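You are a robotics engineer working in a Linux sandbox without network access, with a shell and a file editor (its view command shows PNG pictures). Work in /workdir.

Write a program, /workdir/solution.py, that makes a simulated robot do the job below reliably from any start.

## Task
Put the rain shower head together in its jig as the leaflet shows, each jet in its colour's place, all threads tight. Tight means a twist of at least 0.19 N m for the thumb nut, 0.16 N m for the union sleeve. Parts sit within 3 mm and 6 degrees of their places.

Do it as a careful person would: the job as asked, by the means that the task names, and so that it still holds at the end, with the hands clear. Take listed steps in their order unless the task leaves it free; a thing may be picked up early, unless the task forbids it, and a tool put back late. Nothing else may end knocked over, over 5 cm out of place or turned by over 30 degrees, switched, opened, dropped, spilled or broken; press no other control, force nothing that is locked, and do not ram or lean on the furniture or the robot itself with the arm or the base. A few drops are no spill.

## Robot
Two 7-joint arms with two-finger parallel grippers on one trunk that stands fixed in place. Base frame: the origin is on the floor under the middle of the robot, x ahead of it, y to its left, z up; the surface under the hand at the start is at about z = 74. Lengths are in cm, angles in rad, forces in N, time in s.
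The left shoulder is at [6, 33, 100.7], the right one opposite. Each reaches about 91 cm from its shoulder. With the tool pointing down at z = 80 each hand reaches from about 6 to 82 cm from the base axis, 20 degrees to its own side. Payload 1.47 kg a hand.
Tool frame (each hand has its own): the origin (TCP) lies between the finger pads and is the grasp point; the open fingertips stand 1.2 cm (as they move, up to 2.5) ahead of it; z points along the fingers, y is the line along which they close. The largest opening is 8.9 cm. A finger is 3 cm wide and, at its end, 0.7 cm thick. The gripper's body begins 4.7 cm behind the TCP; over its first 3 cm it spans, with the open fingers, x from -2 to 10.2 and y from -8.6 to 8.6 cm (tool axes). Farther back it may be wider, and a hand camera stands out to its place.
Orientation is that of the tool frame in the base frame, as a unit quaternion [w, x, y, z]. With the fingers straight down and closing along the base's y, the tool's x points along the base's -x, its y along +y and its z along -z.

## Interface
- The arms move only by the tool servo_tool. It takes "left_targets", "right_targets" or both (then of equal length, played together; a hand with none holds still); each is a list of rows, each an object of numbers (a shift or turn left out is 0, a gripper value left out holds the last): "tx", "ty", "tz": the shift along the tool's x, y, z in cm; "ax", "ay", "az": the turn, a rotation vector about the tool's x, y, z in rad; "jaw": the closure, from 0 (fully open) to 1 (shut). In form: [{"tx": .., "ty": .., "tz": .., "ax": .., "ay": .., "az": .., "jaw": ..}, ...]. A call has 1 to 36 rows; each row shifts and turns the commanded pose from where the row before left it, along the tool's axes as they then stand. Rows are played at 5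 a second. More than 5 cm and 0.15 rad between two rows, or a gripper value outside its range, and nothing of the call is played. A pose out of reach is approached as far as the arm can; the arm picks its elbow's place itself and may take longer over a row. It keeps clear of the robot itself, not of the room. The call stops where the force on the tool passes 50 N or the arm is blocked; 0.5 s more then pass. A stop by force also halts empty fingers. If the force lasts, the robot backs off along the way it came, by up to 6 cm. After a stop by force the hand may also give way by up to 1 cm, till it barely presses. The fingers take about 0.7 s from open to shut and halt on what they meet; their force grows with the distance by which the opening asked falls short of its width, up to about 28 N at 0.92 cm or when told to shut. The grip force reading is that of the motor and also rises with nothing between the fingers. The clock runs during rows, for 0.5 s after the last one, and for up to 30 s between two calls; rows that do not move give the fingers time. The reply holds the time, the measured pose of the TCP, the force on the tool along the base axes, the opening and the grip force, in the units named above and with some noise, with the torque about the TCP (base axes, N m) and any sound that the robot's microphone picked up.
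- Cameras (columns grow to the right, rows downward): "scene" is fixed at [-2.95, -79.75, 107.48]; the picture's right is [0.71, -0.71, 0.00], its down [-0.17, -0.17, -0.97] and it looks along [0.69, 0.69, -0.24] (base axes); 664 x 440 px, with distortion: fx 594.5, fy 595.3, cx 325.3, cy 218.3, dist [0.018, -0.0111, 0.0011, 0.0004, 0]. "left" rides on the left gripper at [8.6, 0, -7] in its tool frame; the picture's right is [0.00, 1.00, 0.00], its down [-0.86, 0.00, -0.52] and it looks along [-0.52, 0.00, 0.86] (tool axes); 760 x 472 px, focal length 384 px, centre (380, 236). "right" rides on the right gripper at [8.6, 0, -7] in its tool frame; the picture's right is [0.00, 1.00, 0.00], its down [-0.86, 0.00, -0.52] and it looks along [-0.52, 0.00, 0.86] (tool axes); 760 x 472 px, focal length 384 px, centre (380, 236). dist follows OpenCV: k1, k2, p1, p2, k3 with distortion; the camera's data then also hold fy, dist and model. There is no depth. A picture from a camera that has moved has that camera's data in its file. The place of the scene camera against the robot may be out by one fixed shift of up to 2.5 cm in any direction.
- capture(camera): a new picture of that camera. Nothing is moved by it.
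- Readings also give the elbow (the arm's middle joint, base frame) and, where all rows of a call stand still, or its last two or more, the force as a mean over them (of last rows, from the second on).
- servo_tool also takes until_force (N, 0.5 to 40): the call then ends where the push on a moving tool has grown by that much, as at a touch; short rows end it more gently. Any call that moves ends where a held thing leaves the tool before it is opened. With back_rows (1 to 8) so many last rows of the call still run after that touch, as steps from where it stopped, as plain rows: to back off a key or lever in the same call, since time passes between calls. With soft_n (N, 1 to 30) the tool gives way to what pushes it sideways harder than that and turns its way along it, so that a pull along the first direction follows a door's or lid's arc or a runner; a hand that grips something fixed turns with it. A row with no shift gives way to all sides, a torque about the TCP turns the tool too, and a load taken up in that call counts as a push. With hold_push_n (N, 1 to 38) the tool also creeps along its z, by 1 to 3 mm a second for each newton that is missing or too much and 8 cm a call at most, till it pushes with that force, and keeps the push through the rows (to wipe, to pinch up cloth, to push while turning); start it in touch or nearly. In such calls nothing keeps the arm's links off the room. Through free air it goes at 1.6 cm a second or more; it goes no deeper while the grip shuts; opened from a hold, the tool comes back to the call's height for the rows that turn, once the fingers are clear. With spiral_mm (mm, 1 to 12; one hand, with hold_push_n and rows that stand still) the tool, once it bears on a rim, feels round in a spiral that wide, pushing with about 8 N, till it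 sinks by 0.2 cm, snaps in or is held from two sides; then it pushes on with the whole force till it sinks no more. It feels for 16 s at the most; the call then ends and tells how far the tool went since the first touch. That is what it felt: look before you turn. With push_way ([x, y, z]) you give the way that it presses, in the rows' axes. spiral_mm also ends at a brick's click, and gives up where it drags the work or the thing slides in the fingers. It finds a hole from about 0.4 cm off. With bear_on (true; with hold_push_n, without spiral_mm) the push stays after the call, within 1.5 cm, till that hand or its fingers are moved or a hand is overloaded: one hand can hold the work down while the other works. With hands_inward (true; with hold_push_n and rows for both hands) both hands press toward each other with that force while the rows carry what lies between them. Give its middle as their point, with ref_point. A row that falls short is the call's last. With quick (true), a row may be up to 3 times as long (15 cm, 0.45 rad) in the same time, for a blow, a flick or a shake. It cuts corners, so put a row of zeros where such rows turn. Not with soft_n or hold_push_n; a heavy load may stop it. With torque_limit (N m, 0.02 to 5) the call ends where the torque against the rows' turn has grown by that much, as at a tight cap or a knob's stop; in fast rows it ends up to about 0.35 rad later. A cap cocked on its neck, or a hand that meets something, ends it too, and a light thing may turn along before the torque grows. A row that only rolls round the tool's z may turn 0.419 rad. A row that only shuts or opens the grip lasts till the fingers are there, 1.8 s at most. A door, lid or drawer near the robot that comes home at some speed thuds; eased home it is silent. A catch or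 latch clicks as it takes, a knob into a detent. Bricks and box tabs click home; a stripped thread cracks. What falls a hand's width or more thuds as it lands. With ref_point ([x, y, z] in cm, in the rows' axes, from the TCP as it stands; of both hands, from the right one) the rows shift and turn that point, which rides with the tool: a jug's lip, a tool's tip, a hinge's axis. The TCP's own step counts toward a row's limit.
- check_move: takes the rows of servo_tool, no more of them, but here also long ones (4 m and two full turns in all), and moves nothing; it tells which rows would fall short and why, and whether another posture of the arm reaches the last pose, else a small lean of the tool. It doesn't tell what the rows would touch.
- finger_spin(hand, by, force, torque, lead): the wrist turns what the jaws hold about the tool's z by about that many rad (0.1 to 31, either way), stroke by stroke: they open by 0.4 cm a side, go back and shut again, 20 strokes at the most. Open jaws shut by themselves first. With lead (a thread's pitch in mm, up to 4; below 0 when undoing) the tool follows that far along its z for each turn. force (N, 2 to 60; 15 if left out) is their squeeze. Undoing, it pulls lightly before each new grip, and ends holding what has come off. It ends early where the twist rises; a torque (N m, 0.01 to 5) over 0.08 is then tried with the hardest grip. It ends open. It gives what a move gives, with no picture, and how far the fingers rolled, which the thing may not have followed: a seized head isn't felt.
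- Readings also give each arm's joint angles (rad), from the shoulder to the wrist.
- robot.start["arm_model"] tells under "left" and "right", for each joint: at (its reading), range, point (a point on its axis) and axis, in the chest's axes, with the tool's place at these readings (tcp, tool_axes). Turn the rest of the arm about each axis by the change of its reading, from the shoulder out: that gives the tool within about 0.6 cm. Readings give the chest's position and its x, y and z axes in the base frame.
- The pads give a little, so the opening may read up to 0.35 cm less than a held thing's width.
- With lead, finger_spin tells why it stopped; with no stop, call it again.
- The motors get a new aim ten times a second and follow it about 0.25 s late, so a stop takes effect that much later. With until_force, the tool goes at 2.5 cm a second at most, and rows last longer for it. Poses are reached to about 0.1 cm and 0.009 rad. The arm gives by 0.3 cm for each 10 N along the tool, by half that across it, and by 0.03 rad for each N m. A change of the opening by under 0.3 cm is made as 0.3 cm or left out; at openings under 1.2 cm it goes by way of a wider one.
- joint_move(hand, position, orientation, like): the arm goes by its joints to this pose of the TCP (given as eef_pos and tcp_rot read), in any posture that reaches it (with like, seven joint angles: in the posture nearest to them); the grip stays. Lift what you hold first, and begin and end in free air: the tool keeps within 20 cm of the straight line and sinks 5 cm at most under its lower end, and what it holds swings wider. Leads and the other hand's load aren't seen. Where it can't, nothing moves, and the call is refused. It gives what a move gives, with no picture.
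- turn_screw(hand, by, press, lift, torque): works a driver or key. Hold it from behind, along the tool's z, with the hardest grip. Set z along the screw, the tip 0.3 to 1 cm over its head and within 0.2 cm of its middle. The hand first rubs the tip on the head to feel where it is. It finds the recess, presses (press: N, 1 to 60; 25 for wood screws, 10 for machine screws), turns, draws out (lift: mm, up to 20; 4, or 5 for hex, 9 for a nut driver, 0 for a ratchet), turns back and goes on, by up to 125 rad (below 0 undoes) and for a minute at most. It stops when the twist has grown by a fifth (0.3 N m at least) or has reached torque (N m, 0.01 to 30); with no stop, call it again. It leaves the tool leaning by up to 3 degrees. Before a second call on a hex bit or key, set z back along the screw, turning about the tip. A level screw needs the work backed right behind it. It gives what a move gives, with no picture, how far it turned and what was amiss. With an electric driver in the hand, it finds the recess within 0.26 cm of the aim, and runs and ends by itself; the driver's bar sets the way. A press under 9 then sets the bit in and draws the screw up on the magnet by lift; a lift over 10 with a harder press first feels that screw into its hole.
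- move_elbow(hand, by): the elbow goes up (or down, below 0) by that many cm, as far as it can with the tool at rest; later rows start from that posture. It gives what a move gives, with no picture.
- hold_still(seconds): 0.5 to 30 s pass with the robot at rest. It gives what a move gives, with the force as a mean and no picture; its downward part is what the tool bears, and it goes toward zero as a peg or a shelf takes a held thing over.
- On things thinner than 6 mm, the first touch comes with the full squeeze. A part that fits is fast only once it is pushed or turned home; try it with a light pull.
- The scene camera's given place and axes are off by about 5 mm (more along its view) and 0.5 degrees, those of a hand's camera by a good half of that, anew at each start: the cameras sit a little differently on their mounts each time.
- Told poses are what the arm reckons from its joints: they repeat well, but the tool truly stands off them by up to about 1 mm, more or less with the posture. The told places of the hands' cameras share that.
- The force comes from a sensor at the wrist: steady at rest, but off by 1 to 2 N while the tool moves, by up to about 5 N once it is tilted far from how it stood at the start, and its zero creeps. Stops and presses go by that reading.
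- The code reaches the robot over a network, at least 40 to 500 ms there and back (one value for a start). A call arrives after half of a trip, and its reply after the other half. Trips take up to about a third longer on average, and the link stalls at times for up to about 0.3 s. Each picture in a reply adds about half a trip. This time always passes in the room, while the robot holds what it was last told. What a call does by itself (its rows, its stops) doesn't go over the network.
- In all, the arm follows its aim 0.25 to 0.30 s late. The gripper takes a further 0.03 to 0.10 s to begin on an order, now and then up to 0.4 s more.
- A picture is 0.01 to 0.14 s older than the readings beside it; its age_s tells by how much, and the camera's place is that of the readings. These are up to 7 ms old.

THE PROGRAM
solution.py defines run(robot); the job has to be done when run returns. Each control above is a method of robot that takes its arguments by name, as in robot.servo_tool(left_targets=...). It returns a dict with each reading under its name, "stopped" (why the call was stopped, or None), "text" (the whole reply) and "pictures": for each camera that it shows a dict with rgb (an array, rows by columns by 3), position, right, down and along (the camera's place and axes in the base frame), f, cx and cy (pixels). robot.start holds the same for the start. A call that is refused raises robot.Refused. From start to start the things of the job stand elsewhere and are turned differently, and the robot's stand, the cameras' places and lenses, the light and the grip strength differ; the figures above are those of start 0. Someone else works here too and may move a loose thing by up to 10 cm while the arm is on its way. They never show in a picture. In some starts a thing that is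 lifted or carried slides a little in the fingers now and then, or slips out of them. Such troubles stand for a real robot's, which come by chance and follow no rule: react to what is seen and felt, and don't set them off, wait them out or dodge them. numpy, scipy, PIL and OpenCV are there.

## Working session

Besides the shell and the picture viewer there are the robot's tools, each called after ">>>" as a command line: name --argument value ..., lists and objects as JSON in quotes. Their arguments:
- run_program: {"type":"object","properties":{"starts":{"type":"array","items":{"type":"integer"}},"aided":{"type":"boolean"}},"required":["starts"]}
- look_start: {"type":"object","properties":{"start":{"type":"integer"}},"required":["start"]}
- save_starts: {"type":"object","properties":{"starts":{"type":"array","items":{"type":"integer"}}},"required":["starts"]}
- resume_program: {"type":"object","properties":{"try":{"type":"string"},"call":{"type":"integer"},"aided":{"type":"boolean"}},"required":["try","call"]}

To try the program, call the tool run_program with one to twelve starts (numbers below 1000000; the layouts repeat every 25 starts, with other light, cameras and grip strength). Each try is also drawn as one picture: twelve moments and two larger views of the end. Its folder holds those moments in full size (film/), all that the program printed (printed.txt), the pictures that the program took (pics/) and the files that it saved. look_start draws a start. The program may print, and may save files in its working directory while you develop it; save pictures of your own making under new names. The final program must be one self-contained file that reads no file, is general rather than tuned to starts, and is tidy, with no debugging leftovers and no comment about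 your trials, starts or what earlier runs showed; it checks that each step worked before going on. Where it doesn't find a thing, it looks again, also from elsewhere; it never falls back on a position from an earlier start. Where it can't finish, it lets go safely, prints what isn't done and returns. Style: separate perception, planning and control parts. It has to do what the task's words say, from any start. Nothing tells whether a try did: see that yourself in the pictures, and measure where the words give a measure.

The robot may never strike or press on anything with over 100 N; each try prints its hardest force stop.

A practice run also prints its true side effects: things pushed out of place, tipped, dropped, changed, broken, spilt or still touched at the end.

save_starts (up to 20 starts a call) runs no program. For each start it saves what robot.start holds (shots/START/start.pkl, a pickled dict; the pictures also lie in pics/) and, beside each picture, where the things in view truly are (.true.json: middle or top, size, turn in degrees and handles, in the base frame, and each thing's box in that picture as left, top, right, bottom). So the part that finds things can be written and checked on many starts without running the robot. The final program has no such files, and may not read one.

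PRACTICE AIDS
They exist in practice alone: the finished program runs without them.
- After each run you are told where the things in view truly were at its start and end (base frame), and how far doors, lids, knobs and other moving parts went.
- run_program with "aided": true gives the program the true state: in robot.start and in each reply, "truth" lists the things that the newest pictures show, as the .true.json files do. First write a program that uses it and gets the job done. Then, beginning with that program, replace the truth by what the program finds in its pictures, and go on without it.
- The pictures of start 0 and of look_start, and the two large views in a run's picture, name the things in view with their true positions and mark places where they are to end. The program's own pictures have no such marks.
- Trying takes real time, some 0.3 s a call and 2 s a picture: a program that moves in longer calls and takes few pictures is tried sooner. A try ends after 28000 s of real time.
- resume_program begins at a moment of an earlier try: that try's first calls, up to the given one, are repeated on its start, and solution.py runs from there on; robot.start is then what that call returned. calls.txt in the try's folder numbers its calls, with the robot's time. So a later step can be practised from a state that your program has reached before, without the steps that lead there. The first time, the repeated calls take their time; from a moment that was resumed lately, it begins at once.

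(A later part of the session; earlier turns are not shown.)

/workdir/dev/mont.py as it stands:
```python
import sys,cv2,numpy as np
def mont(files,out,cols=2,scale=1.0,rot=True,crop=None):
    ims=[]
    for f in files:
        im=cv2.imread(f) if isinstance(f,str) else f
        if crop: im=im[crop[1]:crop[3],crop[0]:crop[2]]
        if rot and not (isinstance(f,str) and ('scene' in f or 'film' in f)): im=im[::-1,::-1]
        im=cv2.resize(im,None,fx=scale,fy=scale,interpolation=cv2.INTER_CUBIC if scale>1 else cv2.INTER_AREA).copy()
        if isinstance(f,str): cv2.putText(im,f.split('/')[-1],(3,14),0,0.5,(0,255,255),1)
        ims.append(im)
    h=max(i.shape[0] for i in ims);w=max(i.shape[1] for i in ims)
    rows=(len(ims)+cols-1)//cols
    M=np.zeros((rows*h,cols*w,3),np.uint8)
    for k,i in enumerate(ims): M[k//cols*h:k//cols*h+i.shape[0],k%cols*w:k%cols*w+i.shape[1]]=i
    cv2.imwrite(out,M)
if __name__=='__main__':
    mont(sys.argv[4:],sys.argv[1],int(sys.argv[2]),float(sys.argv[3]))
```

View /tmp/m.png

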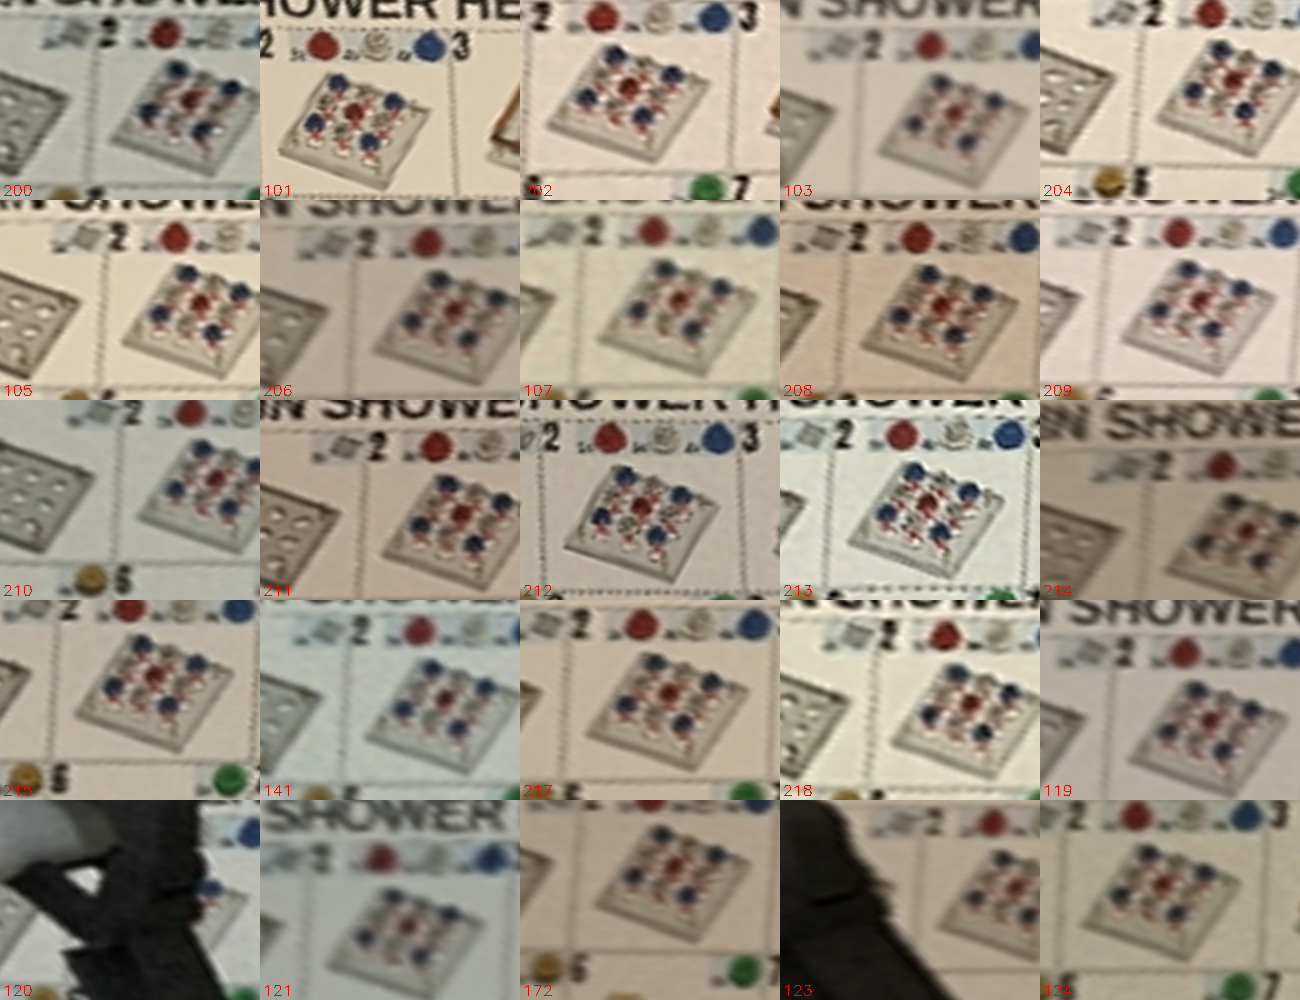

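>>> run_program --starts '[400,401,402,403,404,405,419,420,421,422,423,424]'

```text
start 400: the program ran to its end; ended at 2865 s after 1653 calls; force stops 0; side effects: none; picture: runs/030_start400/film.png
truly, at the start (base frame, cm): rain jet middle [47.2, 32.6, 75.0], turned -116.0 degrees; mist jet middle [47.0, 2.6, 75.0], turned 56.0 degrees; rain jet middle [52.9, -0.2, 75.0], turned -140.0 degrees; mist jet middle [52.8, 6.8, 75.0], turned 91.0 degrees; massage jet middle [46.2, 20.0, 75.0], turned 33.0 degrees; mist jet middle [52.0, 18.3, 75.0], turned -176.0 degrees; rain jet middle [56.9, 29.4, 75.0], turned -160.0 degrees; mist jet middle [60.8, 42.0, 75.0], turned -113.0 degrees; rain jet middle [53.3, 23.7, 75.0], turned 150.0 degrees; seal frame middle [67.2, -25.0, 74.8], turned -94.0 degrees; back cover middle [69.6, 21.2, 75.9], turned 93.0 degrees; flow limiter middle [49.1, -43.6, 74.8], turned -130.0 degrees; ball joint middle [79.3, -22.9, 76.3], turned -105.0 degrees; inlet filter middle [57.2, -54.3, 75.0], turned -144.0 degrees; thumb nut middle [45.3, -36.3, 74.8], turned -9.0 degrees; thumb nut middle [48.5, -30.9, 74.8], turned -112.0 degrees
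truly, at the end (base frame, cm): back cover middle [66.7, -3.0, 77.4], turned 90.0 degrees; ball joint middle [66.8, -3.0, 82.0], turned -89.0 degrees; inlet filter middle [66.8, -3.0, 84.2], turned -83.0 degrees; thumb nut middle [60.4, -9.3, 77.6], turned -178.0 degrees; thumb nut middle [60.4, 3.3, 77.6], turned 86.0 degrees; thumb nut middle [73.0, 3.3, 77.6], turned 121.0 degrees; thumb nut middle [73.0, -9.3, 77.6], turned 53.0 degrees; union sleeve middle [66.7, -3.0, 80.3], turned 159.0 degrees; fittings block middle [65.8, -44.0, 74.8], turned -90.0 degrees
rain jet: fitted
mist jet: fitted
rain jet: fitted
mist jet: fitted
massage jet: fitted
mist jet: fitted
rain jet: fitted
mist jet: fitted
rain jet: fitted
seal frame: fitted
back cover: fitted
thumb nut: bears 0.24 N m after 7.3 turns
thumb nut: it has slid in the fingers
thumb nut: bears 0.27 N m after 6.3 turns
thumb nut: bears 0.30 N m after 7.2 turns
thumb nut: the fingers don't get hold of it
thumb nut: bears 0.28 N m after 6.4 turns
thumb nut: bears 0.24 N m after 0.0 turns
thumb nut: fitted
thumb nut: bears 0.27 N m after 0.0 turns
thumb nut: bears 0.24 N m after 0.0 turns
thumb nut: fitted
thumb nut: bears 0.25 N m after 0.0 turns
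thumb nut: fitted
thumb nut: bears 0.29 N m after 0.0 turns
thumb nut: fitted
thumb nut: bears 0.30 N m after 0.6 turns
thumb nut: bears 0.25 N m after 0.0 turns
thumb nut: fitted
thumb nut: bears 0.25 N m after 0.0 turns
thumb nut: fitted
thumb nut: bears 0.22 N m after 0.0 turns
thumb nut: fitted
thumb nut: bears 0.33 N m after 0.0 turns
thumb nut: fitted
flow limiter: it slipped out of the right hand
flow limiter: fitted
ball joint: fitted
union sleeve: bears 0.37 N m after 3.2 turns
union sleeve: bears 0.38 N m after 0.0 turns
union sleeve: fitted
inlet filter: fitted

start 401: the program ran to its end; ended at 2152 s after 1008 calls; force stops 0; side effects: none; picture: runs/030_start401/film.png
truly, at the start (base frame, cm): rain jet middle [74.2, 5.6, 75.0], turned -93.0 degrees; mist jet middle [54.8, 30.8, 75.0], turned 106.0 degrees; rain jet middle [44.8, -39.4, 75.0], turned -173.0 degrees; mist jet middle [45.7, 10.8, 75.0], turned -46.0 degrees; massage jet middle [52.4, 23.3, 75.0], turned 102.0 degrees; mist jet middle [52.3, -14.0, 75.0], turned -163.0 degrees; rain jet middle [46.2, -9.6, 75.0], turned 66.0 degrees; mist jet middle [46.4, 19.2, 75.0], turned -10.0 degrees; rain jet middle [48.6, -21.5, 75.0], turned 92.0 degrees; seal frame middle [65.4, -28.6, 74.8], turned -170.0 degrees; back cover middle [67.1, 19.8, 75.9], turned -83.0 degrees; flow limiter middle [53.3, -56.8, 74.8], turned -138.0 degrees; ball joint middle [53.4, -37.9, 76.3], turned 135.0 degrees; inlet filter middle [78.2, -26.4, 75.0], turned 31.0 degrees; thumb nut middle [65.4, -41.5, 74.8], turned -166.0 degrees; thumb nut middle [50.7, -27.9, 74.8], turned 4.0 degrees
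truly, at the end (base frame, cm): seal frame middle [66.7, -8.0, 75.8], turned 180.0 degrees; back cover middle [66.6, -7.9, 77.4], turned -90.0 degrees; ball joint middle [66.6, -7.9, 82.0], turned 147.0 degrees; inlet filter middle [66.6, -7.9, 84.2], turned 38.0 degrees; thumb nut middle [60.4, -14.2, 77.6], turned 30.0 degrees; thumb nut middle [60.4, -1.6, 77.6], turned -152.0 degrees; thumb nut middle [73.0, -1.6, 77.6], turned -145.0 degrees; thumb nut middle [73.0, -14.2, 77.6], turned -174.0 degrees; union sleeve middle [66.6, -7.9, 80.3], turned -106.0 degrees; fittings block middle [65.8, -49.0, 74.8], turned -90.0 degrees
rain jet: fitted
mist jet: fitted
rain jet: fitted
mist jet: fitted
massage jet: fitted
mist jet: fitted
rain jet: fitted
mist jet: fitted
rain jet: fitted
seal frame: fitted
back cover: fitted
thumb nut: bears 0.30 N m after 7.1 turns
thumb nut: bears 0.33 N m after 6.8 turns
thumb nut: bears 0.31 N m after 7.1 turns
thumb nut: bears 0.28 N m after 7.2 turns
thumb nut: bears 0.35 N m after 0.0 turns
thumb nut: fitted
thumb nut: bears 0.31 N m after 0.0 turns
thumb nut: fitted
thumb nut: bears 0.32 N m after 0.0 turns
thumb nut: fitted
thumb nut: bears 0.29 N m after 0.0 turns
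thumb nut: fitted
flow limiter: fitted
ball joint: fitted
union sleeve: bears 0.50 N m after 3.1 turns
union sleeve: bears 0.49 N m after 0.0 turns
union sleeve: fitted
inlet filter: fitted

start 402: the program ran to its end; ended at 2070 s after 1227 calls; force stops 0; side effects: none; picture: runs/030_start402/film.png
truly, at the start (base frame, cm): rain jet middle [51.5, 22.1, 75.0], turned 81.0 degrees; mist jet middle [55.5, 15.9, 75.0], turned -133.0 degrees; rain jet middle [55.6, 7.1, 75.0], turned -60.0 degrees; mist jet middle [60.0, 38.0, 75.0], turned -105.0 degrees; massage jet middle [51.7, 56.4, 75.0], turned -124.0 degrees; mist jet middle [52.0, -15.6, 75.0], turned 140.0 degrees; rain jet middle [49.5, 15.1, 75.0], turned -56.0 degrees; mist jet middle [55.3, 49.9, 75.0], turned -166.0 degrees; rain jet middle [85.6, -5.4, 75.0], turned 108.0 degrees; seal frame middle [75.4, -23.5, 74.8], turned 169.0 degrees; back cover middle [75.1, 35.3, 75.9], turned -44.0 degrees; flow limiter middle [59.6, -26.7, 74.8], turned 105.0 degrees; ball joint middle [61.6, -9.0, 76.3], turned -173.0 degrees; inlet filter middle [51.3, -5.2, 75.0], turned 102.0 degrees; thumb nut middle [55.2, -21.4, 74.8], turned 90.0 degrees; thumb nut middle [57.8, -2.6, 74.8], turned -115.0 degrees
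truly, at the end (base frame, cm): back cover middle [71.8, 2.0, 77.4], turned -90.0 degrees; ball joint middle [71.9, 2.0, 82.0], turned -172.0 degrees; inlet filter middle [71.9, 2.0, 84.2], turned 98.0 degrees; thumb nut middle [65.4, -4.3, 77.6], turned -92.0 degrees; thumb nut middle [78.1, 8.2, 77.6], turned 71.0 degrees; thumb nut middle [65.5, 8.3, 77.6], turned 52.0 degrees; thumb nut middle [78.0, -4.4, 77.6], turned 120.0 degrees; union sleeve middle [71.8, 2.0, 80.3], turned 109.0 degrees; fittings block middle [70.8, -39.0, 74.8], turned -90.0 degrees
rain jet: fitted
mist jet: fitted
rain jet: fitted
mist jet: fitted
massage jet: fitted
mist jet: fitted
rain jet: fitted
mist jet: fitted
rain jet: fitted
seal frame: fitted
back cover: fitted
thumb nut: bears 0.28 N m after 7.3 turns
thumb nut: bears 0.34 N m after 7.0 turns
thumb nut: bears 0.28 N m after 7.1 turns
thumb nut: bears 0.28 N m after 6.7 turns
thumb nut: bears 0.30 N m after 0.3 turns
thumb nut: bears 0.38 N m after 0.0 turns
thumb nut: fitted
thumb nut: bears 0.26 N m after 0.0 turns
thumb nut: fitted
thumb nut: bears 0.31 N m after 0.0 turns
thumb nut: fitted
thumb nut: bears 0.29 N m after 0.0 turns
thumb nut: fitted
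flow limiter: fitted
ball joint: fitted
union sleeve: bears 0.42 N m after 3.1 turns
union sleeve: bears 0.47 N m after 0.0 turns
union sleeve: fitted
inlet filter: fitted

start 403: the program ran to its end; ended at 1913 s after 1101 calls; force stops 0; side effects: none; picture: runs/030_start403/film.png
truly, at the start (base frame, cm): rain jet middle [49.9, 25.9, 75.0], turned 66.0 degrees; mist jet middle [49.8, 32.6, 75.0], turned -87.0 degrees; rain jet middle [43.5, -5.2, 75.0], turned 165.0 degrees; mist jet middle [46.3, 4.6, 75.0], turned -82.0 degrees; massage jet middle [46.9, 13.7, 75.0], turned -37.0 degrees; mist jet middle [47.6, 20.0, 75.0], turned -96.0 degrees; rain jet middle [55.7, 44.6, 75.0], turned 17.0 degrees; mist jet middle [40.9, 29.5, 75.0], turned 50.0 degrees; rain jet middle [58.0, -12.0, 75.0], turned -170.0 degrees; seal frame middle [62.9, -26.4, 74.8], turned -95.0 degrees; back cover middle [63.5, 25.6, 75.9], turned 84.0 degrees; flow limiter middle [50.7, -18.6, 74.8], turned -171.0 degrees; ball joint middle [66.3, -50.3, 75.0], turned 176.0 degrees; inlet filter middle [42.0, -31.4, 75.0], turned -110.0 degrees; thumb nut middle [69.4, -13.7, 74.8], turned 147.0 degrees; thumb nut middle [48.6, -6.4, 74.8], turned -48.0 degrees
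truly, at the end (base frame, cm): back cover middle [61.9, 2.0, 77.4], turned 89.0 degrees; ball joint middle [62.0, 2.1, 82.0], turned -90.0 degrees; inlet filter middle [62.0, 2.1, 84.2], turned -81.0 degrees; thumb nut middle [55.4, -4.2, 77.6], turned -62.0 degrees; thumb nut middle [68.2, 8.2, 77.6], turned 149.0 degrees; thumb nut middle [55.6, 8.4, 77.6], turned -9.0 degrees; thumb nut middle [68.0, -4.4, 77.6], turned 87.0 degrees; union sleeve middle [61.9, 2.0, 80.3], turned 142.0 degrees; fittings block middle [67.4, -42.4, 74.8], turned -101.0 degrees
rain jet: fitted
mist jet: fitted
rain jet: it has slid in the fingers
rain jet: fitted
mist jet: fitted
massage jet: fitted
mist jet: fitted
rain jet: fitted
mist jet: fitted
rain jet: it slipped out of the right hand
rain jet: fitted
seal frame: fitted
back cover: it slipped out of the left hand
back cover: fitted
thumb nut: bears 0.40 N m after 7.1 turns
thumb nut: bears 0.37 N m after 7.1 turns
thumb nut: it slipped out of the right hand
thumb nut: bears 0.34 N m after 6.8 turns
thumb nut: bears 0.32 N m after 7.1 turns
thumb nut: bears 0.40 N m after 0.0 turns
thumb nut: fitted
thumb nut: bears 0.35 N m after 0.0 turns
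thumb nut: fitted
thumb nut: bears 0.36 N m after 0.0 turns
thumb nut: fitted
thumb nut: bears 0.36 N m after 0.0 turns
thumb nut: fitted
flow limiter: fitted
ball joint: fitted
union sleeve: bears 0.53 N m after 3.3 turns
union sleeve: bears 0.55 N m after 0.0 turns
union sleeve: fitted
inlet filter: fitted

start 404: the program ran to its end; ended at 1540 s after 947 calls; force stops 0; side effects: none; picture: runs/030_start404/film.png
truly, at the start (base frame, cm): rain jet middle [46.0, 46.1, 75.0], turned -19.0 degrees; mist jet middle [55.1, 14.1, 75.0], turned 160.0 degrees; rain jet middle [39.4, -21.6, 75.0], turned 85.0 degrees; mist jet middle [49.4, -7.8, 75.0], turned 45.0 degrees; massage jet middle [44.4, 39.9, 75.0], turned 59.0 degrees; mist jet middle [41.4, 13.2, 75.0], turned 174.0 degrees; rain jet middle [67.5, 11.7, 75.0], turned 167.0 degrees; mist jet middle [48.5, 24.8, 75.0], turned 45.0 degrees; rain jet middle [47.7, 18.6, 75.0], turned 162.0 degrees; seal frame middle [59.8, -24.2, 74.8], turned 177.0 degrees; back cover middle [65.1, 28.8, 75.9], turned -21.0 degrees; flow limiter middle [65.4, -57.8, 74.8], turned 37.0 degrees; ball joint middle [44.3, -49.7, 76.3], turned -120.0 degrees; inlet filter middle [75.9, -15.9, 75.0], turned 113.0 degrees; thumb nut middle [46.5, -44.1, 74.8], turned -107.0 degrees; thumb nut middle [47.6, -26.3, 74.8], turned -21.0 degrees
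truly, at the end (base frame, cm): back cover middle [61.8, -2.9, 77.4], turned -90.0 degrees; ball joint middle [61.8, -2.9, 82.0], turned -54.0 degrees; inlet filter middle [61.8, -2.8, 84.2], turned 129.0 degrees; thumb nut middle [68.0, -9.4, 77.6], turned 93.0 degrees; thumb nut middle [68.1, 3.2, 77.6], turned 166.0 degrees; thumb nut middle [55.4, -9.3, 77.6], turned -13.0 degrees; thumb nut middle [55.5, 3.3, 77.6], turned -155.0 degrees; union sleeve middle [61.8, -2.9, 80.3], turned -55.0 degrees; fittings block middle [60.8, -44.0, 74.8], turned -90.0 degrees
rain jet: fitted
mist jet: fitted
rain jet: fitted
mist jet: fitted
massage jet: fitted
mist jet: fitted
rain jet: fitted
mist jet: fitted
rain jet: fitted
seal frame: fitted
back cover: fitted
thumb nut: bears 0.39 N m after 7.1 turns
thumb nut: bears 0.30 N m after 7.2 turns
thumb nut: bears 0.35 N m after 6.8 turns
thumb nut: bears 0.37 N m after 6.7 turns
thumb nut: bears 0.32 N m after 0.0 turns
thumb nut: fitted
thumb nut: bears 0.33 N m after 0.0 turns
thumb nut: fitted
thumb nut: bears 0.35 N m after 0.0 turns
thumb nut: fitted
thumb nut: bears 0.38 N m after 0.0 turns
thumb nut: fitted
flow limiter: fitted
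ball joint: fitted
union sleeve: bears 0.46 N m after 3.0 turns
union sleeve: bears 0.51 N m after 0.0 turns
union sleeve: fitted
inlet filter: fitted

start 405: the program ran to its end; ended at 5915 s after 2802 calls; force stops 0; side effects: none; picture: runs/030_start405/film.png
truly, at the start (base frame, cm): rain jet middle [50.1, 32.4, 75.0], turned -2.0 degrees; mist jet middle [54.6, 6.2, 75.0], turned 14.0 degrees; rain jet middle [70.2, 5.8, 75.0], turned 153.0 degrees; mist jet middle [46.8, -15.4, 75.0], turned -61.0 degrees; massage jet middle [52.2, 23.9, 75.0], turned 0.0 degrees; mist jet middle [76.5, 7.7, 75.0], turned 76.0 degrees; rain jet middle [67.3, 22.9, 75.0], turned 146.0 degrees; mist jet middle [59.2, 17.2, 75.0], turned -145.0 degrees; rain jet middle [48.1, 4.9, 75.0], turned -172.0 degrees; seal frame middle [68.2, -31.9, 74.8], turned -10.0 degrees; back cover middle [81.5, 23.8, 75.9], turned 9.0 degrees; flow limiter middle [88.1, -46.0, 74.8], turned 124.0 degrees; ball joint middle [71.3, -56.9, 76.3], turned 135.0 degrees; inlet filter middle [48.4, -39.4, 75.0], turned 180.0 degrees; thumb nut middle [50.4, -8.8, 74.8], turned -167.0 degrees; thumb nut middle [45.6, -2.7, 74.8], turned -28.0 degrees
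truly, at the end (base frame, cm): back cover middle [66.8, -8.1, 77.4], turned 0.0 degrees; flow limiter middle [88.1, -46.0, 74.8], turned 124.0 degrees; ball joint middle [71.3, -56.9, 76.3], turned 135.0 degrees; inlet filter middle [48.4, -39.4, 75.0], turned 180.0 degrees; thumb nut middle [60.4, -1.8, 77.6], turned -1.0 degrees; thumb nut middle [73.0, -1.8, 77.6], turned 139.0 degrees; thumb nut middle [60.5, -14.4, 77.6], turned 165.0 degrees; union sleeve middle [53.4, -42.5, 75.8], turned -28.0 degrees; fittings block middle [65.8, -49.0, 74.8], turned -90.0 degrees
rain jet: fitted
mist jet: fitted
rain jet: fitted
mist jet: fitted
massage jet: fitted
mist jet: fitted
rain jet: fitted
mist jet: fitted
rain jet: fitted
seal frame: fitted
back cover: fitted
thumb nut: bears 0.24 N m after 6.9 turns
thumb nut: bears 0.36 N m after 7.1 turns
thumb nut: it slipped out of the right hand
thumb nut: bears 0.37 N m after 7.0 turns
thumb nut: it is nowhere in sight
thumb nut: it is nowhere in sight
thumb nut: it is nowhere in sight
thumb nut: it is nowhere in sight
thumb nut: it is nowhere in sight
thumb nut: it is nowhere in sight
thumb nut: it is nowhere in sight
thumb nut: it is nowhere in sight
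thumb nut: it is nowhere in sight
thumb nut: it is nowhere in sight
thumb nut: it is nowhere in sight
thumb nut: it is nowhere in sight
thumb nut: it is nowhere in sight
thumb nut: it is nowhere in sight
thumb nut: it is nowhere in sight
thumb nut: it is nowhere in sight
thumb nut: it is nowhere in sight
thumb nut: it is nowhere in sight
thumb nut: it is nowhere in sight
thumb nut: it is nowhere in sight
thumb nut: it is nowhere in sight
thumb nut: it is nowhere in sight
thumb nut: it is nowhere in sight
thumb nut: it is nowhere in sight
Stopped: gave up on the thumb nut. Not done: thumb nut, thumb nut, thumb nut, thumb nut, flow limiter, ball joint, union sleeve, inlet filter.

start 419: the program ran to its end; ended at 1948 s after 1061 calls; force stops 0; side effects: none; picture: runs/030_start419/film.png
truly, at the start (base frame, cm): rain jet middle [44.6, 35.0, 75.0], turned 28.0 degrees; mist jet middle [53.7, 51.7, 75.0], turned -147.0 degrees; rain jet middle [79.7, 7.3, 75.0], turned 164.0 degrees; mist jet middle [52.7, -0.8, 75.0], turned -109.0 degrees; massage jet middle [45.4, 42.7, 75.0], turned 32.0 degrees; mist jet middle [79.3, -4.7, 75.0], turned 130.0 degrees; rain jet middle [45.3, 29.5, 75.0], turned 118.0 degrees; mist jet middle [43.2, 53.3, 75.0], turned 111.0 degrees; rain jet middle [41.0, -4.7, 75.0], turned -6.0 degrees; seal frame middle [63.5, -17.7, 74.8], turned 161.0 degrees; back cover middle [63.6, 32.5, 75.9], turned 133.0 degrees; flow limiter middle [61.0, -5.0, 74.8], turned -118.0 degrees; ball joint middle [78.8, -38.6, 76.3], turned -138.0 degrees; inlet filter middle [48.5, -38.4, 75.0], turned 4.0 degrees; thumb nut middle [50.1, -5.6, 74.8], turned 1.0 degrees; thumb nut middle [51.8, 12.6, 74.8], turned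 106.0 degrees
truly, at the end (base frame, cm): back cover middle [66.7, 7.0, 77.4], turned 90.0 degrees; ball joint middle [66.8, 7.1, 82.0], turned -108.0 degrees; inlet filter middle [66.8, 7.1, 84.2], turned 50.0 degrees; thumb nut middle [60.4, 0.8, 77.6], turned 178.0 degrees; thumb nut middle [73.0, 13.4, 77.6], turned -68.0 degrees; thumb nut middle [60.4, 13.4, 77.6], turned 133.0 degrees; thumb nut middle [73.0, 0.8, 77.6], turned 43.0 degrees; union sleeve middle [66.7, 7.0, 80.3], turned 87.0 degrees; fittings block middle [65.8, -34.0, 74.8], turned -90.0 degrees
rain jet: fitted
mist jet: fitted
rain jet: fitted
mist jet: fitted
massage jet: fitted
mist jet: fitted
rain jet: fitted
mist jet: fitted
rain jet: fitted
seal frame: fitted
back cover: it has slid in the fingers
back cover: fitted
thumb nut: bears 0.35 N m after 7.0 turns
thumb nut: bears 0.33 N m after 7.0 turns
thumb nut: bears 0.31 N m after 7.0 turns
thumb nut: bears 0.36 N m after 7.2 turns
thumb nut: bears 0.39 N m after 0.0 turns
thumb nut: fitted
thumb nut: bears 0.34 N m after 0.0 turns
thumb nut: fitted
thumb nut: bears 0.35 N m after 0.0 turns
thumb nut: fitted
thumb nut: bears 0.31 N m after 0.0 turns
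thumb nut: fitted
flow limiter: fitted
ball joint: fitted
union sleeve: bears 0.52 N m after 3.1 turns
union sleeve: bears 0.48 N m after 0.0 turns
union sleeve: fitted
inlet filter: fitted

start 420: the program ran to its end; ended at 1856 s after 931 calls; force stops 0; side effects: none; picture: runs/030_start420/film.png
truly, at the start (base frame, cm): rain jet middle [53.2, 15.0, 75.0], turned 164.0 degrees; mist jet middle [38.8, 23.1, 75.0], turned 7.0 degrees; rain jet middle [46.8, 17.9, 75.0], turned 80.0 degrees; mist jet middle [48.1, -1.8, 75.0], turned -35.0 degrees; massage jet middle [36.1, 35.6, 75.0], turned -116.0 degrees; mist jet middle [60.1, 14.6, 75.0], turned 27.0 degrees; rain jet middle [42.0, 6.4, 75.0], turned -139.0 degrees; mist jet middle [71.2, 22.9, 75.0], turned 176.0 degrees; rain jet middle [47.0, -17.4, 75.0], turned -167.0 degrees; seal frame middle [62.3, -22.9, 74.8], turned -94.0 degrees; back cover middle [58.9, 30.2, 75.9], turned -173.0 degrees; flow limiter middle [44.6, -28.1, 74.8], turned 111.0 degrees; ball joint middle [67.1, -45.2, 76.3], turned -160.0 degrees; inlet filter middle [80.9, -25.5, 75.0], turned -77.0 degrees; thumb nut middle [47.5, 7.8, 74.8], turned 80.0 degrees; thumb nut middle [58.4, -49.9, 74.8], turned 77.0 degrees
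truly, at the end (base frame, cm): back cover middle [61.7, 2.1, 77.4], turned 179.0 degrees; ball joint middle [61.8, 2.2, 82.0], turned -114.0 degrees; inlet filter middle [61.9, 2.2, 84.2], turned -16.0 degrees; thumb nut middle [68.2, 8.2, 77.6], turned -93.0 degrees; thumb nut middle [68.0, -4.4, 77.6], turned -70.0 degrees; thumb nut middle [55.6, 8.4, 77.6], turned -151.0 degrees; thumb nut middle [55.4, -4.2, 77.6], turned 28.0 degrees; union sleeve middle [61.7, 2.1, 80.3], turned -81.0 degrees; fittings block middle [60.8, -39.0, 74.8], turned -90.0 degrees
rain jet: fitted
mist jet: fitted
rain jet: fitted
mist jet: fitted
massage jet: fitted
mist jet: it has slid in the fingers
mist jet: fitted
rain jet: fitted
mist jet: fitted
rain jet: fitted
seal frame: fitted
back cover: fitted
thumb nut: bears 0.34 N m after 7.1 turns
thumb nut: bears 0.30 N m after 6.7 turns
thumb nut: bears 0.33 N m after 6.8 turns
thumb nut: bears 0.38 N m after 6.6 turns
thumb nut: bears 0.33 N m after 0.0 turns
thumb nut: fitted
thumb nut: bears 0.35 N m after 0.0 turns
thumb nut: fitted
thumb nut: bears 0.38 N m after 0.0 turns
thumb nut: fitted
thumb nut: bears 0.35 N m after 0.0 turns
thumb nut: fitted
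flow limiter: fitted
ball joint: fitted
union sleeve: bears 0.42 N m after 3.7 turns
union sleeve: bears 0.48 N m after 0.0 turns
union sleeve: fitted
inlet filter: fitted

start 421: the program ran to its end; ended at 1616 s after 876 calls; force stops 0; side effects: none; picture: runs/030_start421/film.png
truly, at the start (base frame, cm): rain jet middle [42.0, 21.4, 75.0], turned 165.0 degrees; mist jet middle [43.4, 4.9, 75.0], turned 178.0 degrees; rain jet middle [49.2, 5.0, 75.0], turned -157.0 degrees; mist jet middle [50.6, 41.9, 75.0], turned 132.0 degrees; massage jet middle [63.8, 32.9, 75.0], turned 81.0 degrees; mist jet middle [48.6, 18.3, 75.0], turned -170.0 degrees; rain jet middle [69.7, 6.0, 75.0], turned -115.0 degrees; mist jet middle [45.3, -9.2, 75.0], turned 8.0 degrees; rain jet middle [46.9, -3.8, 75.0], turned -168.0 degrees; seal frame middle [64.6, -35.7, 74.8], turned -98.0 degrees; back cover middle [62.8, 18.0, 75.9], turned -94.0 degrees; flow limiter middle [78.3, -43.2, 74.8], turned -79.0 degrees; ball joint middle [44.1, -45.4, 76.3], turned -157.0 degrees; inlet filter middle [62.7, -61.3, 75.0], turned -125.0 degrees; thumb nut middle [75.0, -11.7, 74.8], turned 145.0 degrees; thumb nut middle [42.5, -50.6, 74.8], turned -123.0 degrees
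truly, at the end (base frame, cm): seal frame middle [61.6, -8.0, 75.8], turned -90.0 degrees; back cover middle [61.7, -8.0, 77.5], turned -90.0 degrees; ball joint middle [61.8, -8.0, 82.0], turned -111.0 degrees; inlet filter middle [61.8, -7.9, 84.3], turned -65.0 degrees; thumb nut middle [68.0, -1.7, 77.6], turned 2.0 degrees; thumb nut middle [68.0, -14.3, 77.6], turned 93.0 degrees; thumb nut middle [55.4, -1.7, 77.6], turned -178.0 degrees; thumb nut middle [55.4, -14.3, 77.6], turned 76.0 degrees; union sleeve middle [61.7, -8.0, 80.3], turned -166.0 degrees; fittings block middle [60.8, -49.0, 74.8], turned -90.0 degrees
rain jet: fitted
mist jet: fitted
rain jet: fitted
mist jet: fitted
massage jet: fitted
mist jet: fitted
rain jet: fitted
mist jet: fitted
rain jet: fitted
seal frame: fitted
back cover: fitted
thumb nut: bears 0.28 N m after 7.0 turns
thumb nut: bears 0.28 N m after 7.3 turns
thumb nut: bears 0.30 N m after 7.3 turns
thumb nut: bears 0.29 N m after 7.0 turns
thumb nut: bears 0.26 N m after 0.0 turns
thumb nut: fitted
thumb nut: bears 0.28 N m after 0.0 turns
thumb nut: fitted
thumb nut: bears 0.28 N m after 0.0 turns
thumb nut: fitted
thumb nut: bears 0.30 N m after 0.0 turns
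thumb nut: fitted
flow limiter: fitted
ball joint: fitted
union sleeve: bears 0.38 N m after 3.0 turns
union sleeve: bears 0.39 N m after 0.0 turns
union sleeve: fitted
inlet filter: fitted

start 422: the program ran to its end; ended at 1902 s after 1058 calls; force stops 0; side effects: none; picture: runs/030_start422/film.png
truly, at the start (base frame, cm): rain jet middle [45.7, 6.0, 75.0], turned 175.0 degrees; mist jet middle [48.6, 17.5, 75.0], turned 115.0 degrees; rain jet middle [48.3, -4.7, 75.0], turned -67.0 degrees; mist jet middle [52.2, 28.6, 75.0], turned 19.0 degrees; massage jet middle [45.8, 43.4, 75.0], turned 180.0 degrees; mist jet middle [46.3, 24.8, 75.0], turned -162.0 degrees; rain jet middle [50.6, 3.4, 75.0], turned 20.0 degrees; mist jet middle [52.0, 41.8, 75.0], turned -76.0 degrees; rain jet middle [45.9, -33.2, 75.0], turned 36.0 degrees; seal frame middle [68.1, -26.5, 74.8], turned -95.0 degrees; back cover middle [70.0, 25.1, 75.9], turned -152.0 degrees; flow limiter middle [69.7, -11.8, 74.8], turned -158.0 degrees; ball joint middle [52.7, -37.4, 76.3], turned -121.0 degrees; inlet filter middle [78.9, -44.0, 75.0], turned 47.0 degrees; thumb nut middle [46.9, -18.6, 74.8], turned -17.0 degrees; thumb nut middle [48.0, -40.0, 74.8], turned 25.0 degrees
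truly, at the end (base frame, cm): back cover middle [66.8, 2.0, 77.4], turned 180.0 degrees; ball joint middle [66.8, 2.1, 82.0], turned -90.0 degrees; inlet filter middle [66.9, 2.1, 84.2], turned 96.0 degrees; thumb nut middle [60.6, 8.4, 77.6], turned 164.0 degrees; thumb nut middle [73.0, -4.3, 77.6], turned -135.0 degrees; thumb nut middle [60.4, -4.2, 77.6], turned -89.0 degrees; thumb nut middle [73.2, 8.3, 77.6], turned 90.0 degrees; union sleeve middle [66.8, 2.0, 80.3], turned 96.0 degrees; fittings block middle [65.8, -39.0, 74.8], turned -90.0 degrees
rain jet: fitted
mist jet: fitted
rain jet: fitted
mist jet: fitted
massage jet: it slipped out of the left hand
massage jet: fitted
mist jet: fitted
rain jet: fitted
mist jet: fitted
rain jet: fitted
seal frame: it slipped out of the right hand
seal frame: fitted
back cover: fitted
thumb nut: bears 0.24 N m after 6.6 turns
thumb nut: bears 0.23 N m after 6.8 turns
thumb nut: bears 0.30 N m after 7.0 turns
thumb nut: it slipped out of the right hand
thumb nut: bears 0.35 N m after 6.9 turns
thumb nut: bears 0.33 N m after 0.0 turns
thumb nut: fitted
thumb nut: bears 0.29 N m after 0.0 turns
thumb nut: fitted
thumb nut: bears 0.36 N m after 0.0 turns
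thumb nut: fitted
thumb nut: bears 0.36 N m after 0.0 turns
thumb nut: fitted
flow limiter: fitted
ball joint: fitted
union sleeve: bears 0.43 N m after 3.2 turns
union sleeve: bears 0.46 N m after 0.0 turns
union sleeve: fitted
inlet filter: fitted

start 423: the program ran to its end; ended at 6304 s after 2325 calls; force stops 0; side effects: none; picture: runs/030_start423/film.png
truly, at the start (base frame, cm): rain jet middle [71.6, 28.4, 75.0], turned 125.0 degrees; mist jet middle [65.6, 22.1, 75.0], turned -51.0 degrees; rain jet middle [33.9, 1.3, 75.0], turned -36.0 degrees; mist jet middle [58.2, 16.2, 75.0], turned -91.0 degrees; massage jet middle [34.9, 45.0, 75.0], turned -144.0 degrees; mist jet middle [38.4, 22.8, 75.0], turned -139.0 degrees; rain jet middle [51.8, 16.1, 75.0], turned -100.0 degrees; mist jet middle [38.9, 14.5, 75.0], turned 11.0 degrees; rain jet middle [34.2, 9.1, 75.0], turned 138.0 degrees; seal frame middle [52.8, -24.0, 74.8], turned -87.0 degrees; back cover middle [49.1, 35.4, 75.9], turned 90.0 degrees; flow limiter middle [38.3, -7.2, 74.8], turned -37.0 degrees; ball joint middle [51.7, -43.1, 76.3], turned 96.0 degrees; inlet filter middle [44.5, -52.6, 75.0], turned 61.0 degrees; thumb nut middle [44.1, -11.2, 74.8], turned 81.0 degrees; thumb nut middle [33.2, -10.6, 74.8], turned 90.0 degrees
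truly, at the end (base frame, cm): rain jet middle [56.0, 6.3, 75.5], turned 139.0 degrees; mist jet middle [56.1, 2.0, 75.5], turned -52.0 degrees; rain jet middle [47.6, -2.2, 75.5], turned -38.0 degrees; mist jet middle [47.6, 2.0, 75.5], turned -98.0 degrees; massage jet middle [51.8, 2.0, 75.5], turned 158.0 degrees; mist jet middle [51.8, 6.2, 75.5], turned -143.0 degrees; rain jet middle [47.7, 6.2, 75.5], turned -112.0 degrees; mist jet middle [51.8, -2.1, 75.5], turned 10.0 degrees; rain jet middle [56.0, -2.1, 75.5], turned 154.0 degrees; seal frame middle [52.8, -24.0, 74.8], turned -87.0 degrees; back cover middle [49.1, 35.4, 75.9], turned 90.0 degrees; flow limiter middle [38.3, -7.2, 74.8], turned -37.0 degrees; ball joint middle [51.7, -43.1, 76.3], turned 96.0 degrees; inlet filter middle [44.5, -52.6, 75.0], turned 61.0 degrees; thumb nut middle [44.1, -11.2, 74.8], turned 81.0 degrees; thumb nut middle [33.2, -10.6, 74.8], turned 90.0 degrees
rain jet: fitted
mist jet: fitted
rain jet: fitted
mist jet: fitted
massage jet: fitted
mist jet: fitted
rain jet: fitted
mist jet: fitted
rain jet: fitted
seal frame: it is nowhere in sight
seal frame: it is nowhere in sight
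seal frame: it is nowhere in sight
seal frame: it is nowhere in sight
seal frame: it is nowhere in sight
seal frame: it is nowhere in sight
seal frame: it is nowhere in sight
seal frame: it is nowhere in sight
seal frame: it is nowhere in sight
seal frame: it is nowhere in sight
seal frame: it is nowhere in sight
seal frame: it is nowhere in sight
seal frame: it is nowhere in sight
seal frame: it is nowhere in sight
seal frame: it is nowhere in sight
seal frame: it is nowhere in sight
seal frame: it is nowhere in sight
seal frame: it is nowhere in sight
seal frame: it is nowhere in sight
seal frame: it is nowhere in sight
seal frame: it is nowhere in sight
seal frame: it is nowhere in sight
seal frame: it is nowhere in sight
seal frame: it is nowhere in sight
Stopped: gave up on the seal frame. Not done: seal frame, back cover, thumb nut, thumb nut, thumb nut, thumb nut, flow limiter, ball joint, union sleeve, inlet filter.

start 424: the program ran to its end; ended at 3092 s after 1793 calls; force stops 0; side effects: none; picture: runs/030_start424/film.png
truly, at the start (base frame, cm): rain jet middle [61.5, 53.6, 75.0], turned 153.0 degrees; mist jet middle [52.6, 27.7, 75.0], turned 83.0 degrees; rain jet middle [61.3, -20.1, 75.0], turned 171.0 degrees; mist jet middle [59.7, 25.7, 75.0], turned 109.0 degrees; massage jet middle [51.1, 39.9, 75.0], turned 82.0 degrees; mist jet middle [58.3, 16.0, 75.0], turned -35.0 degrees; rain jet middle [50.4, 6.3, 75.0], turned 122.0 degrees; mist jet middle [58.9, 35.4, 75.0], turned -179.0 degrees; rain jet middle [59.4, -7.3, 75.0], turned -179.0 degrees; seal frame middle [75.0, -19.4, 74.8], turned -163.0 degrees; back cover middle [72.4, 31.9, 75.9], turned 2.0 degrees; flow limiter middle [54.8, -2.4, 74.8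], turned 169.0 degrees; ball joint middle [57.4, -30.7, 76.3], turned -68.0 degrees; inlet filter middle [49.8, -18.8, 75.0], turned 152.0 degrees; thumb nut middle [66.6, -6.5, 74.8], turned 123.0 degrees; thumb nut middle [52.6, -27.1, 74.8], turned 55.0 degrees
truly, at the end (base frame, cm): back cover middle [71.7, 7.0, 77.4], turned -1.0 degrees; ball joint middle [71.8, 7.0, 82.0], turned -38.0 degrees; inlet filter middle [71.8, 7.0, 84.2], turned 167.0 degrees; thumb nut middle [65.5, 13.4, 77.6], turned -49.0 degrees; thumb nut middle [78.0, 0.7, 77.6], turned -105.0 degrees; thumb nut middle [78.1, 13.3, 77.6], turned 49.0 degrees; thumb nut middle [65.4, 0.8, 77.6], turned -60.0 degrees; union sleeve middle [71.7, 7.0, 80.3], turned 174.0 degrees; fittings block middle [70.8, -34.0, 74.8], turned -90.0 degrees
rain jet: fitted
mist jet: fitted
rain jet: fitted
mist jet: fitted
massage jet: fitted
mist jet: fitted
rain jet: fitted
mist jet: fitted
rain jet: fitted
seal frame: fitted
back cover: it has slid in the fingers
back cover: it slipped out of the left hand
back cover: fitted
thumb nut: bears 0.32 N m after 6.6 turns
thumb nut: bears 0.38 N m after 7.0 turns
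thumb nut: bears 0.37 N m after 6.7 turns
thumb nut: bears 0.29 N m after 6.2 turns
thumb nut: bears 0.43 N m after 0.0 turns
thumb nut: fitted
thumb nut: bears 0.36 N m after 0.0 turns
thumb nut: fitted
thumb nut: bears 0.38 N m after 0.0 turns
thumb nut: fitted
thumb nut: bears 0.35 N m after 0.0 turns
thumb nut: bears 0.37 N m after 0.0 turns
thumb nut: fitted
thumb nut: bears 0.38 N m after 0.0 turns
thumb nut: fitted
thumb nut: bears 0.39 N m after 0.0 turns
thumb nut: fitted
thumb nut: bears 0.36 N m after 0.6 turns
thumb nut: bears 0.38 N m after 0.0 turns
thumb nut: fitted
thumb nut: bears 0.39 N m after 0.0 turns
thumb nut: fitted
thumb nut: bears 0.36 N m after 0.0 turns
thumb nut: fitted
thumb nut: bears 0.28 N m after 0.0 turns
thumb nut: fitted
flow limiter: fitted
ball joint: fitted
union sleeve: bears 0.63 N m after 3.3 turns
union sleeve: bears 0.62 N m after 0.0 turns
union sleeve: fitted
inlet filter: fitted
```

```bash
cd /workdir && cat dev/lib.py; cat /tmp/b8.py; ls runs/030_start405/film; ls runs/030_start405/pics | grep png | head -40 | tr '\n' ' '; cat runs/030_start405/pics/007_right.json
```

```text
import sys,glob,json,pickle,time,os
sys.path.insert(0,'/workdir/dev')
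from top import load
from mont import mont
for _f in sorted(glob.glob('/workdir/src/[0-8]_*.py')): exec(compile(open(_f).read(),_f,'exec'))
np.set_printoptions(precision=2,suppress=True,linewidth=170)
def crop(view,shape,pose,size=200,half=None,label='',dots=True):
    c=pose(shape.middle); u=view.project(c); d=view.pose.inverse()(c)[2]
    h=(half or (3.2 if isinstance(shape,Round) else 12))*384/d; s=size/2/h
    M=np.array([[s,0,size/2-s*u[0]],[0,s,size/2-s*u[1]]])
    src=(255*(view.rgb[...,::-1]/255)**0.7); src[view.clear==0]*=[1.3,0.8,0.8]
    im=cv2.warpAffine(src,M,(size,size),flags=cv2.INTER_CUBIC).clip(0,255).astype(np.uint8)
    if dots:
      for q in view.outline(shape,pose)[1]@M[:,:2].T+M[:,2]:
        if 0<=q[0]<size-1 and 0<=q[1]<size-1: im[int(q[1]):int(q[1])+2,int(q[0]):int(q[0])+2]=(255,0,255)
    im=im[::-1,::-1].copy(); cv2.putText(im,label,(2,12),0,0.42,(0,255,255)); return im
SHAPES={s.name:s for s in (*KIT,SEAL,COVER,STUD_END,SPIGOT,PIPE_END,face_plate())}
class Run:
    def __init__(s,name):
        s.d='/workdir/runs/'+name; s.D=pickle.load(open(s.d+'/dev.pkl','rb')); s.cams={}
        for k,(m,o) in s.D['cams'].items(): c=s.cams[k]=Camera(); c.mount,c.offset=m,o
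        s.files=sorted((f for f in glob.glob(s.d+'/pics/*.png') if not os.path.basename(f).startswith('000')),key=lambda f:int(os.path.basename(f).split('_')[0]))
        s.tags=[t for t,_ in s.D['views'] if t[0]]; s.truth={t[0]:T for t,T in s.D['views']}
    def view(s,call):
        i=[t[0] for t in s.tags].index(call); _,side,op=s.tags[i]; assert side in s.files[i]
        v=View(load(s.files[i]),s.cams[side],op); v.tag=s.tags[i]; return v
    def scene(s,k=0,stock=False):
        call,tags,pp,pR,lp,lR,cl,(lo,bu),*s.arg=s.D['stocks'][k]
        V0=[s.view(t[0]) for t in s.D['stocks'][0][1] if t[0]]
        sc=Scene(V0,Pose(pp,pR),Pose(lp,lR)); sc.clutter=cl
        sc.loose,sc.built=([Thing(SHAPES[n],Pose(p,R)) for n,p,R in l] for l in (lo,bu))
        V=[s.view(t[0]) for t in tags if t[0]] if k else V0
        if stock: sc.take_stock(V); k or sc.note_clutter(V)
        return sc,V
class A:
    def __init__(s,side): s.side=side; s.sign=1 if side=='left' else -1; s.shoulder=np.array([6,33.*s.sign,100.7])
arms=[A('right'),A('left')]
def ang(p,a): return np.round(hand_angles(p,a.shoulder)[:2]/DEG).astype(int).tolist()
exec(open('/workdir/dev/lib.py').read())
for n in sorted(os.listdir('/workdir/runs'))[int(sys.argv[1])::2]:
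    if n[:3] not in sys.argv[2:]: continue
    r=Run(n); s=r.D['stocks'][0]
    V=[View(load(f'{r.d}/pics/000_{k}.png'),r.cams[k],8.89) for k in('right','left') if os.path.exists(f'{r.d}/pics/000_{k}.png')]
    V+=[r.view(t[0]) for t in s[1] if t[0]]; T=[t for tag,x in r.D['views'][:10] for t in x]
    ls,lf=find_pattern(V, TABLE_Z, PATTERNS["leaflet"], LEAFLET_HALF + 4)
    sc=Scene(V,Pose(s[2],s[3]),lf); sc.take_stock(V); sc.note_clutter(V)
    bad=[t.shape.name for t in sc.loose if t.shape not in(NUT,SLEEVE) and T and not any(x['name']==t.shape.name and flat_distance(x['centre'],t.middle)<1.5 for x in T)]
    w=sorted(sc.loose,key=lambda t:t.score)[:2]; L=[t for tag,x in r.D['views'] for t in x if 'leaflet' in t['name']]
    print(n[-3:],len(V),f'{ls:.2f}',(lf.inverse()(L[0]['centre'])[:2].round(1),round(wrap(lf.yaw/DEG-L[0]['yaw'],90))) if L else '',[(k.name,sc.missing(k)) for k in (*KIT,SEAL,COVER) if sc.missing(k)],bad,[(x.shape.name[:5],round(x.score,2)) for x in w],len(sc.clutter))
00_0s.png
01_125s.png
02_253s.png
03_625s.png
04_953s.png
05_1465s.png
06_2016s.png
07_2914s.png
08_3403s.png
09_4190s.png
10_4898s.png
11_5915s.png
000_left.png 000_right.png 000_scene.png 007_right.png 010_right.png 012_right.png 014_right.png 018_left.png 021_left.png 023_left.png 025_left.png 029_left.png 033_left.png 037_left.png 041_left.png 046_right.png 050_right.png 053_right.png 057_right.png 065_left.png 070_left.png 073_left.png 083_left.png 086_left.png 091_left.png 095_left.png 1000_left.png 1002_left.png 1004_left.png 1006_left.png 1013_left.png 1016_left.png 1022_left.png 1026_right.png 1029_right.png 1032_right.png 1035_right.png 1038_right.png 1041_right.png 1044_right.png {"position": [50.67, -16.97, 111.22], "right": [0.0031, -1.0, 0.0072], "down": [-0.9998, -0.0031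, 0.0179], "along": [-0.0179, -0.0072, -0.9998], "f": 383.7, "cx": 380.0, "cy": 236.0, "age_s": 0.065}
```

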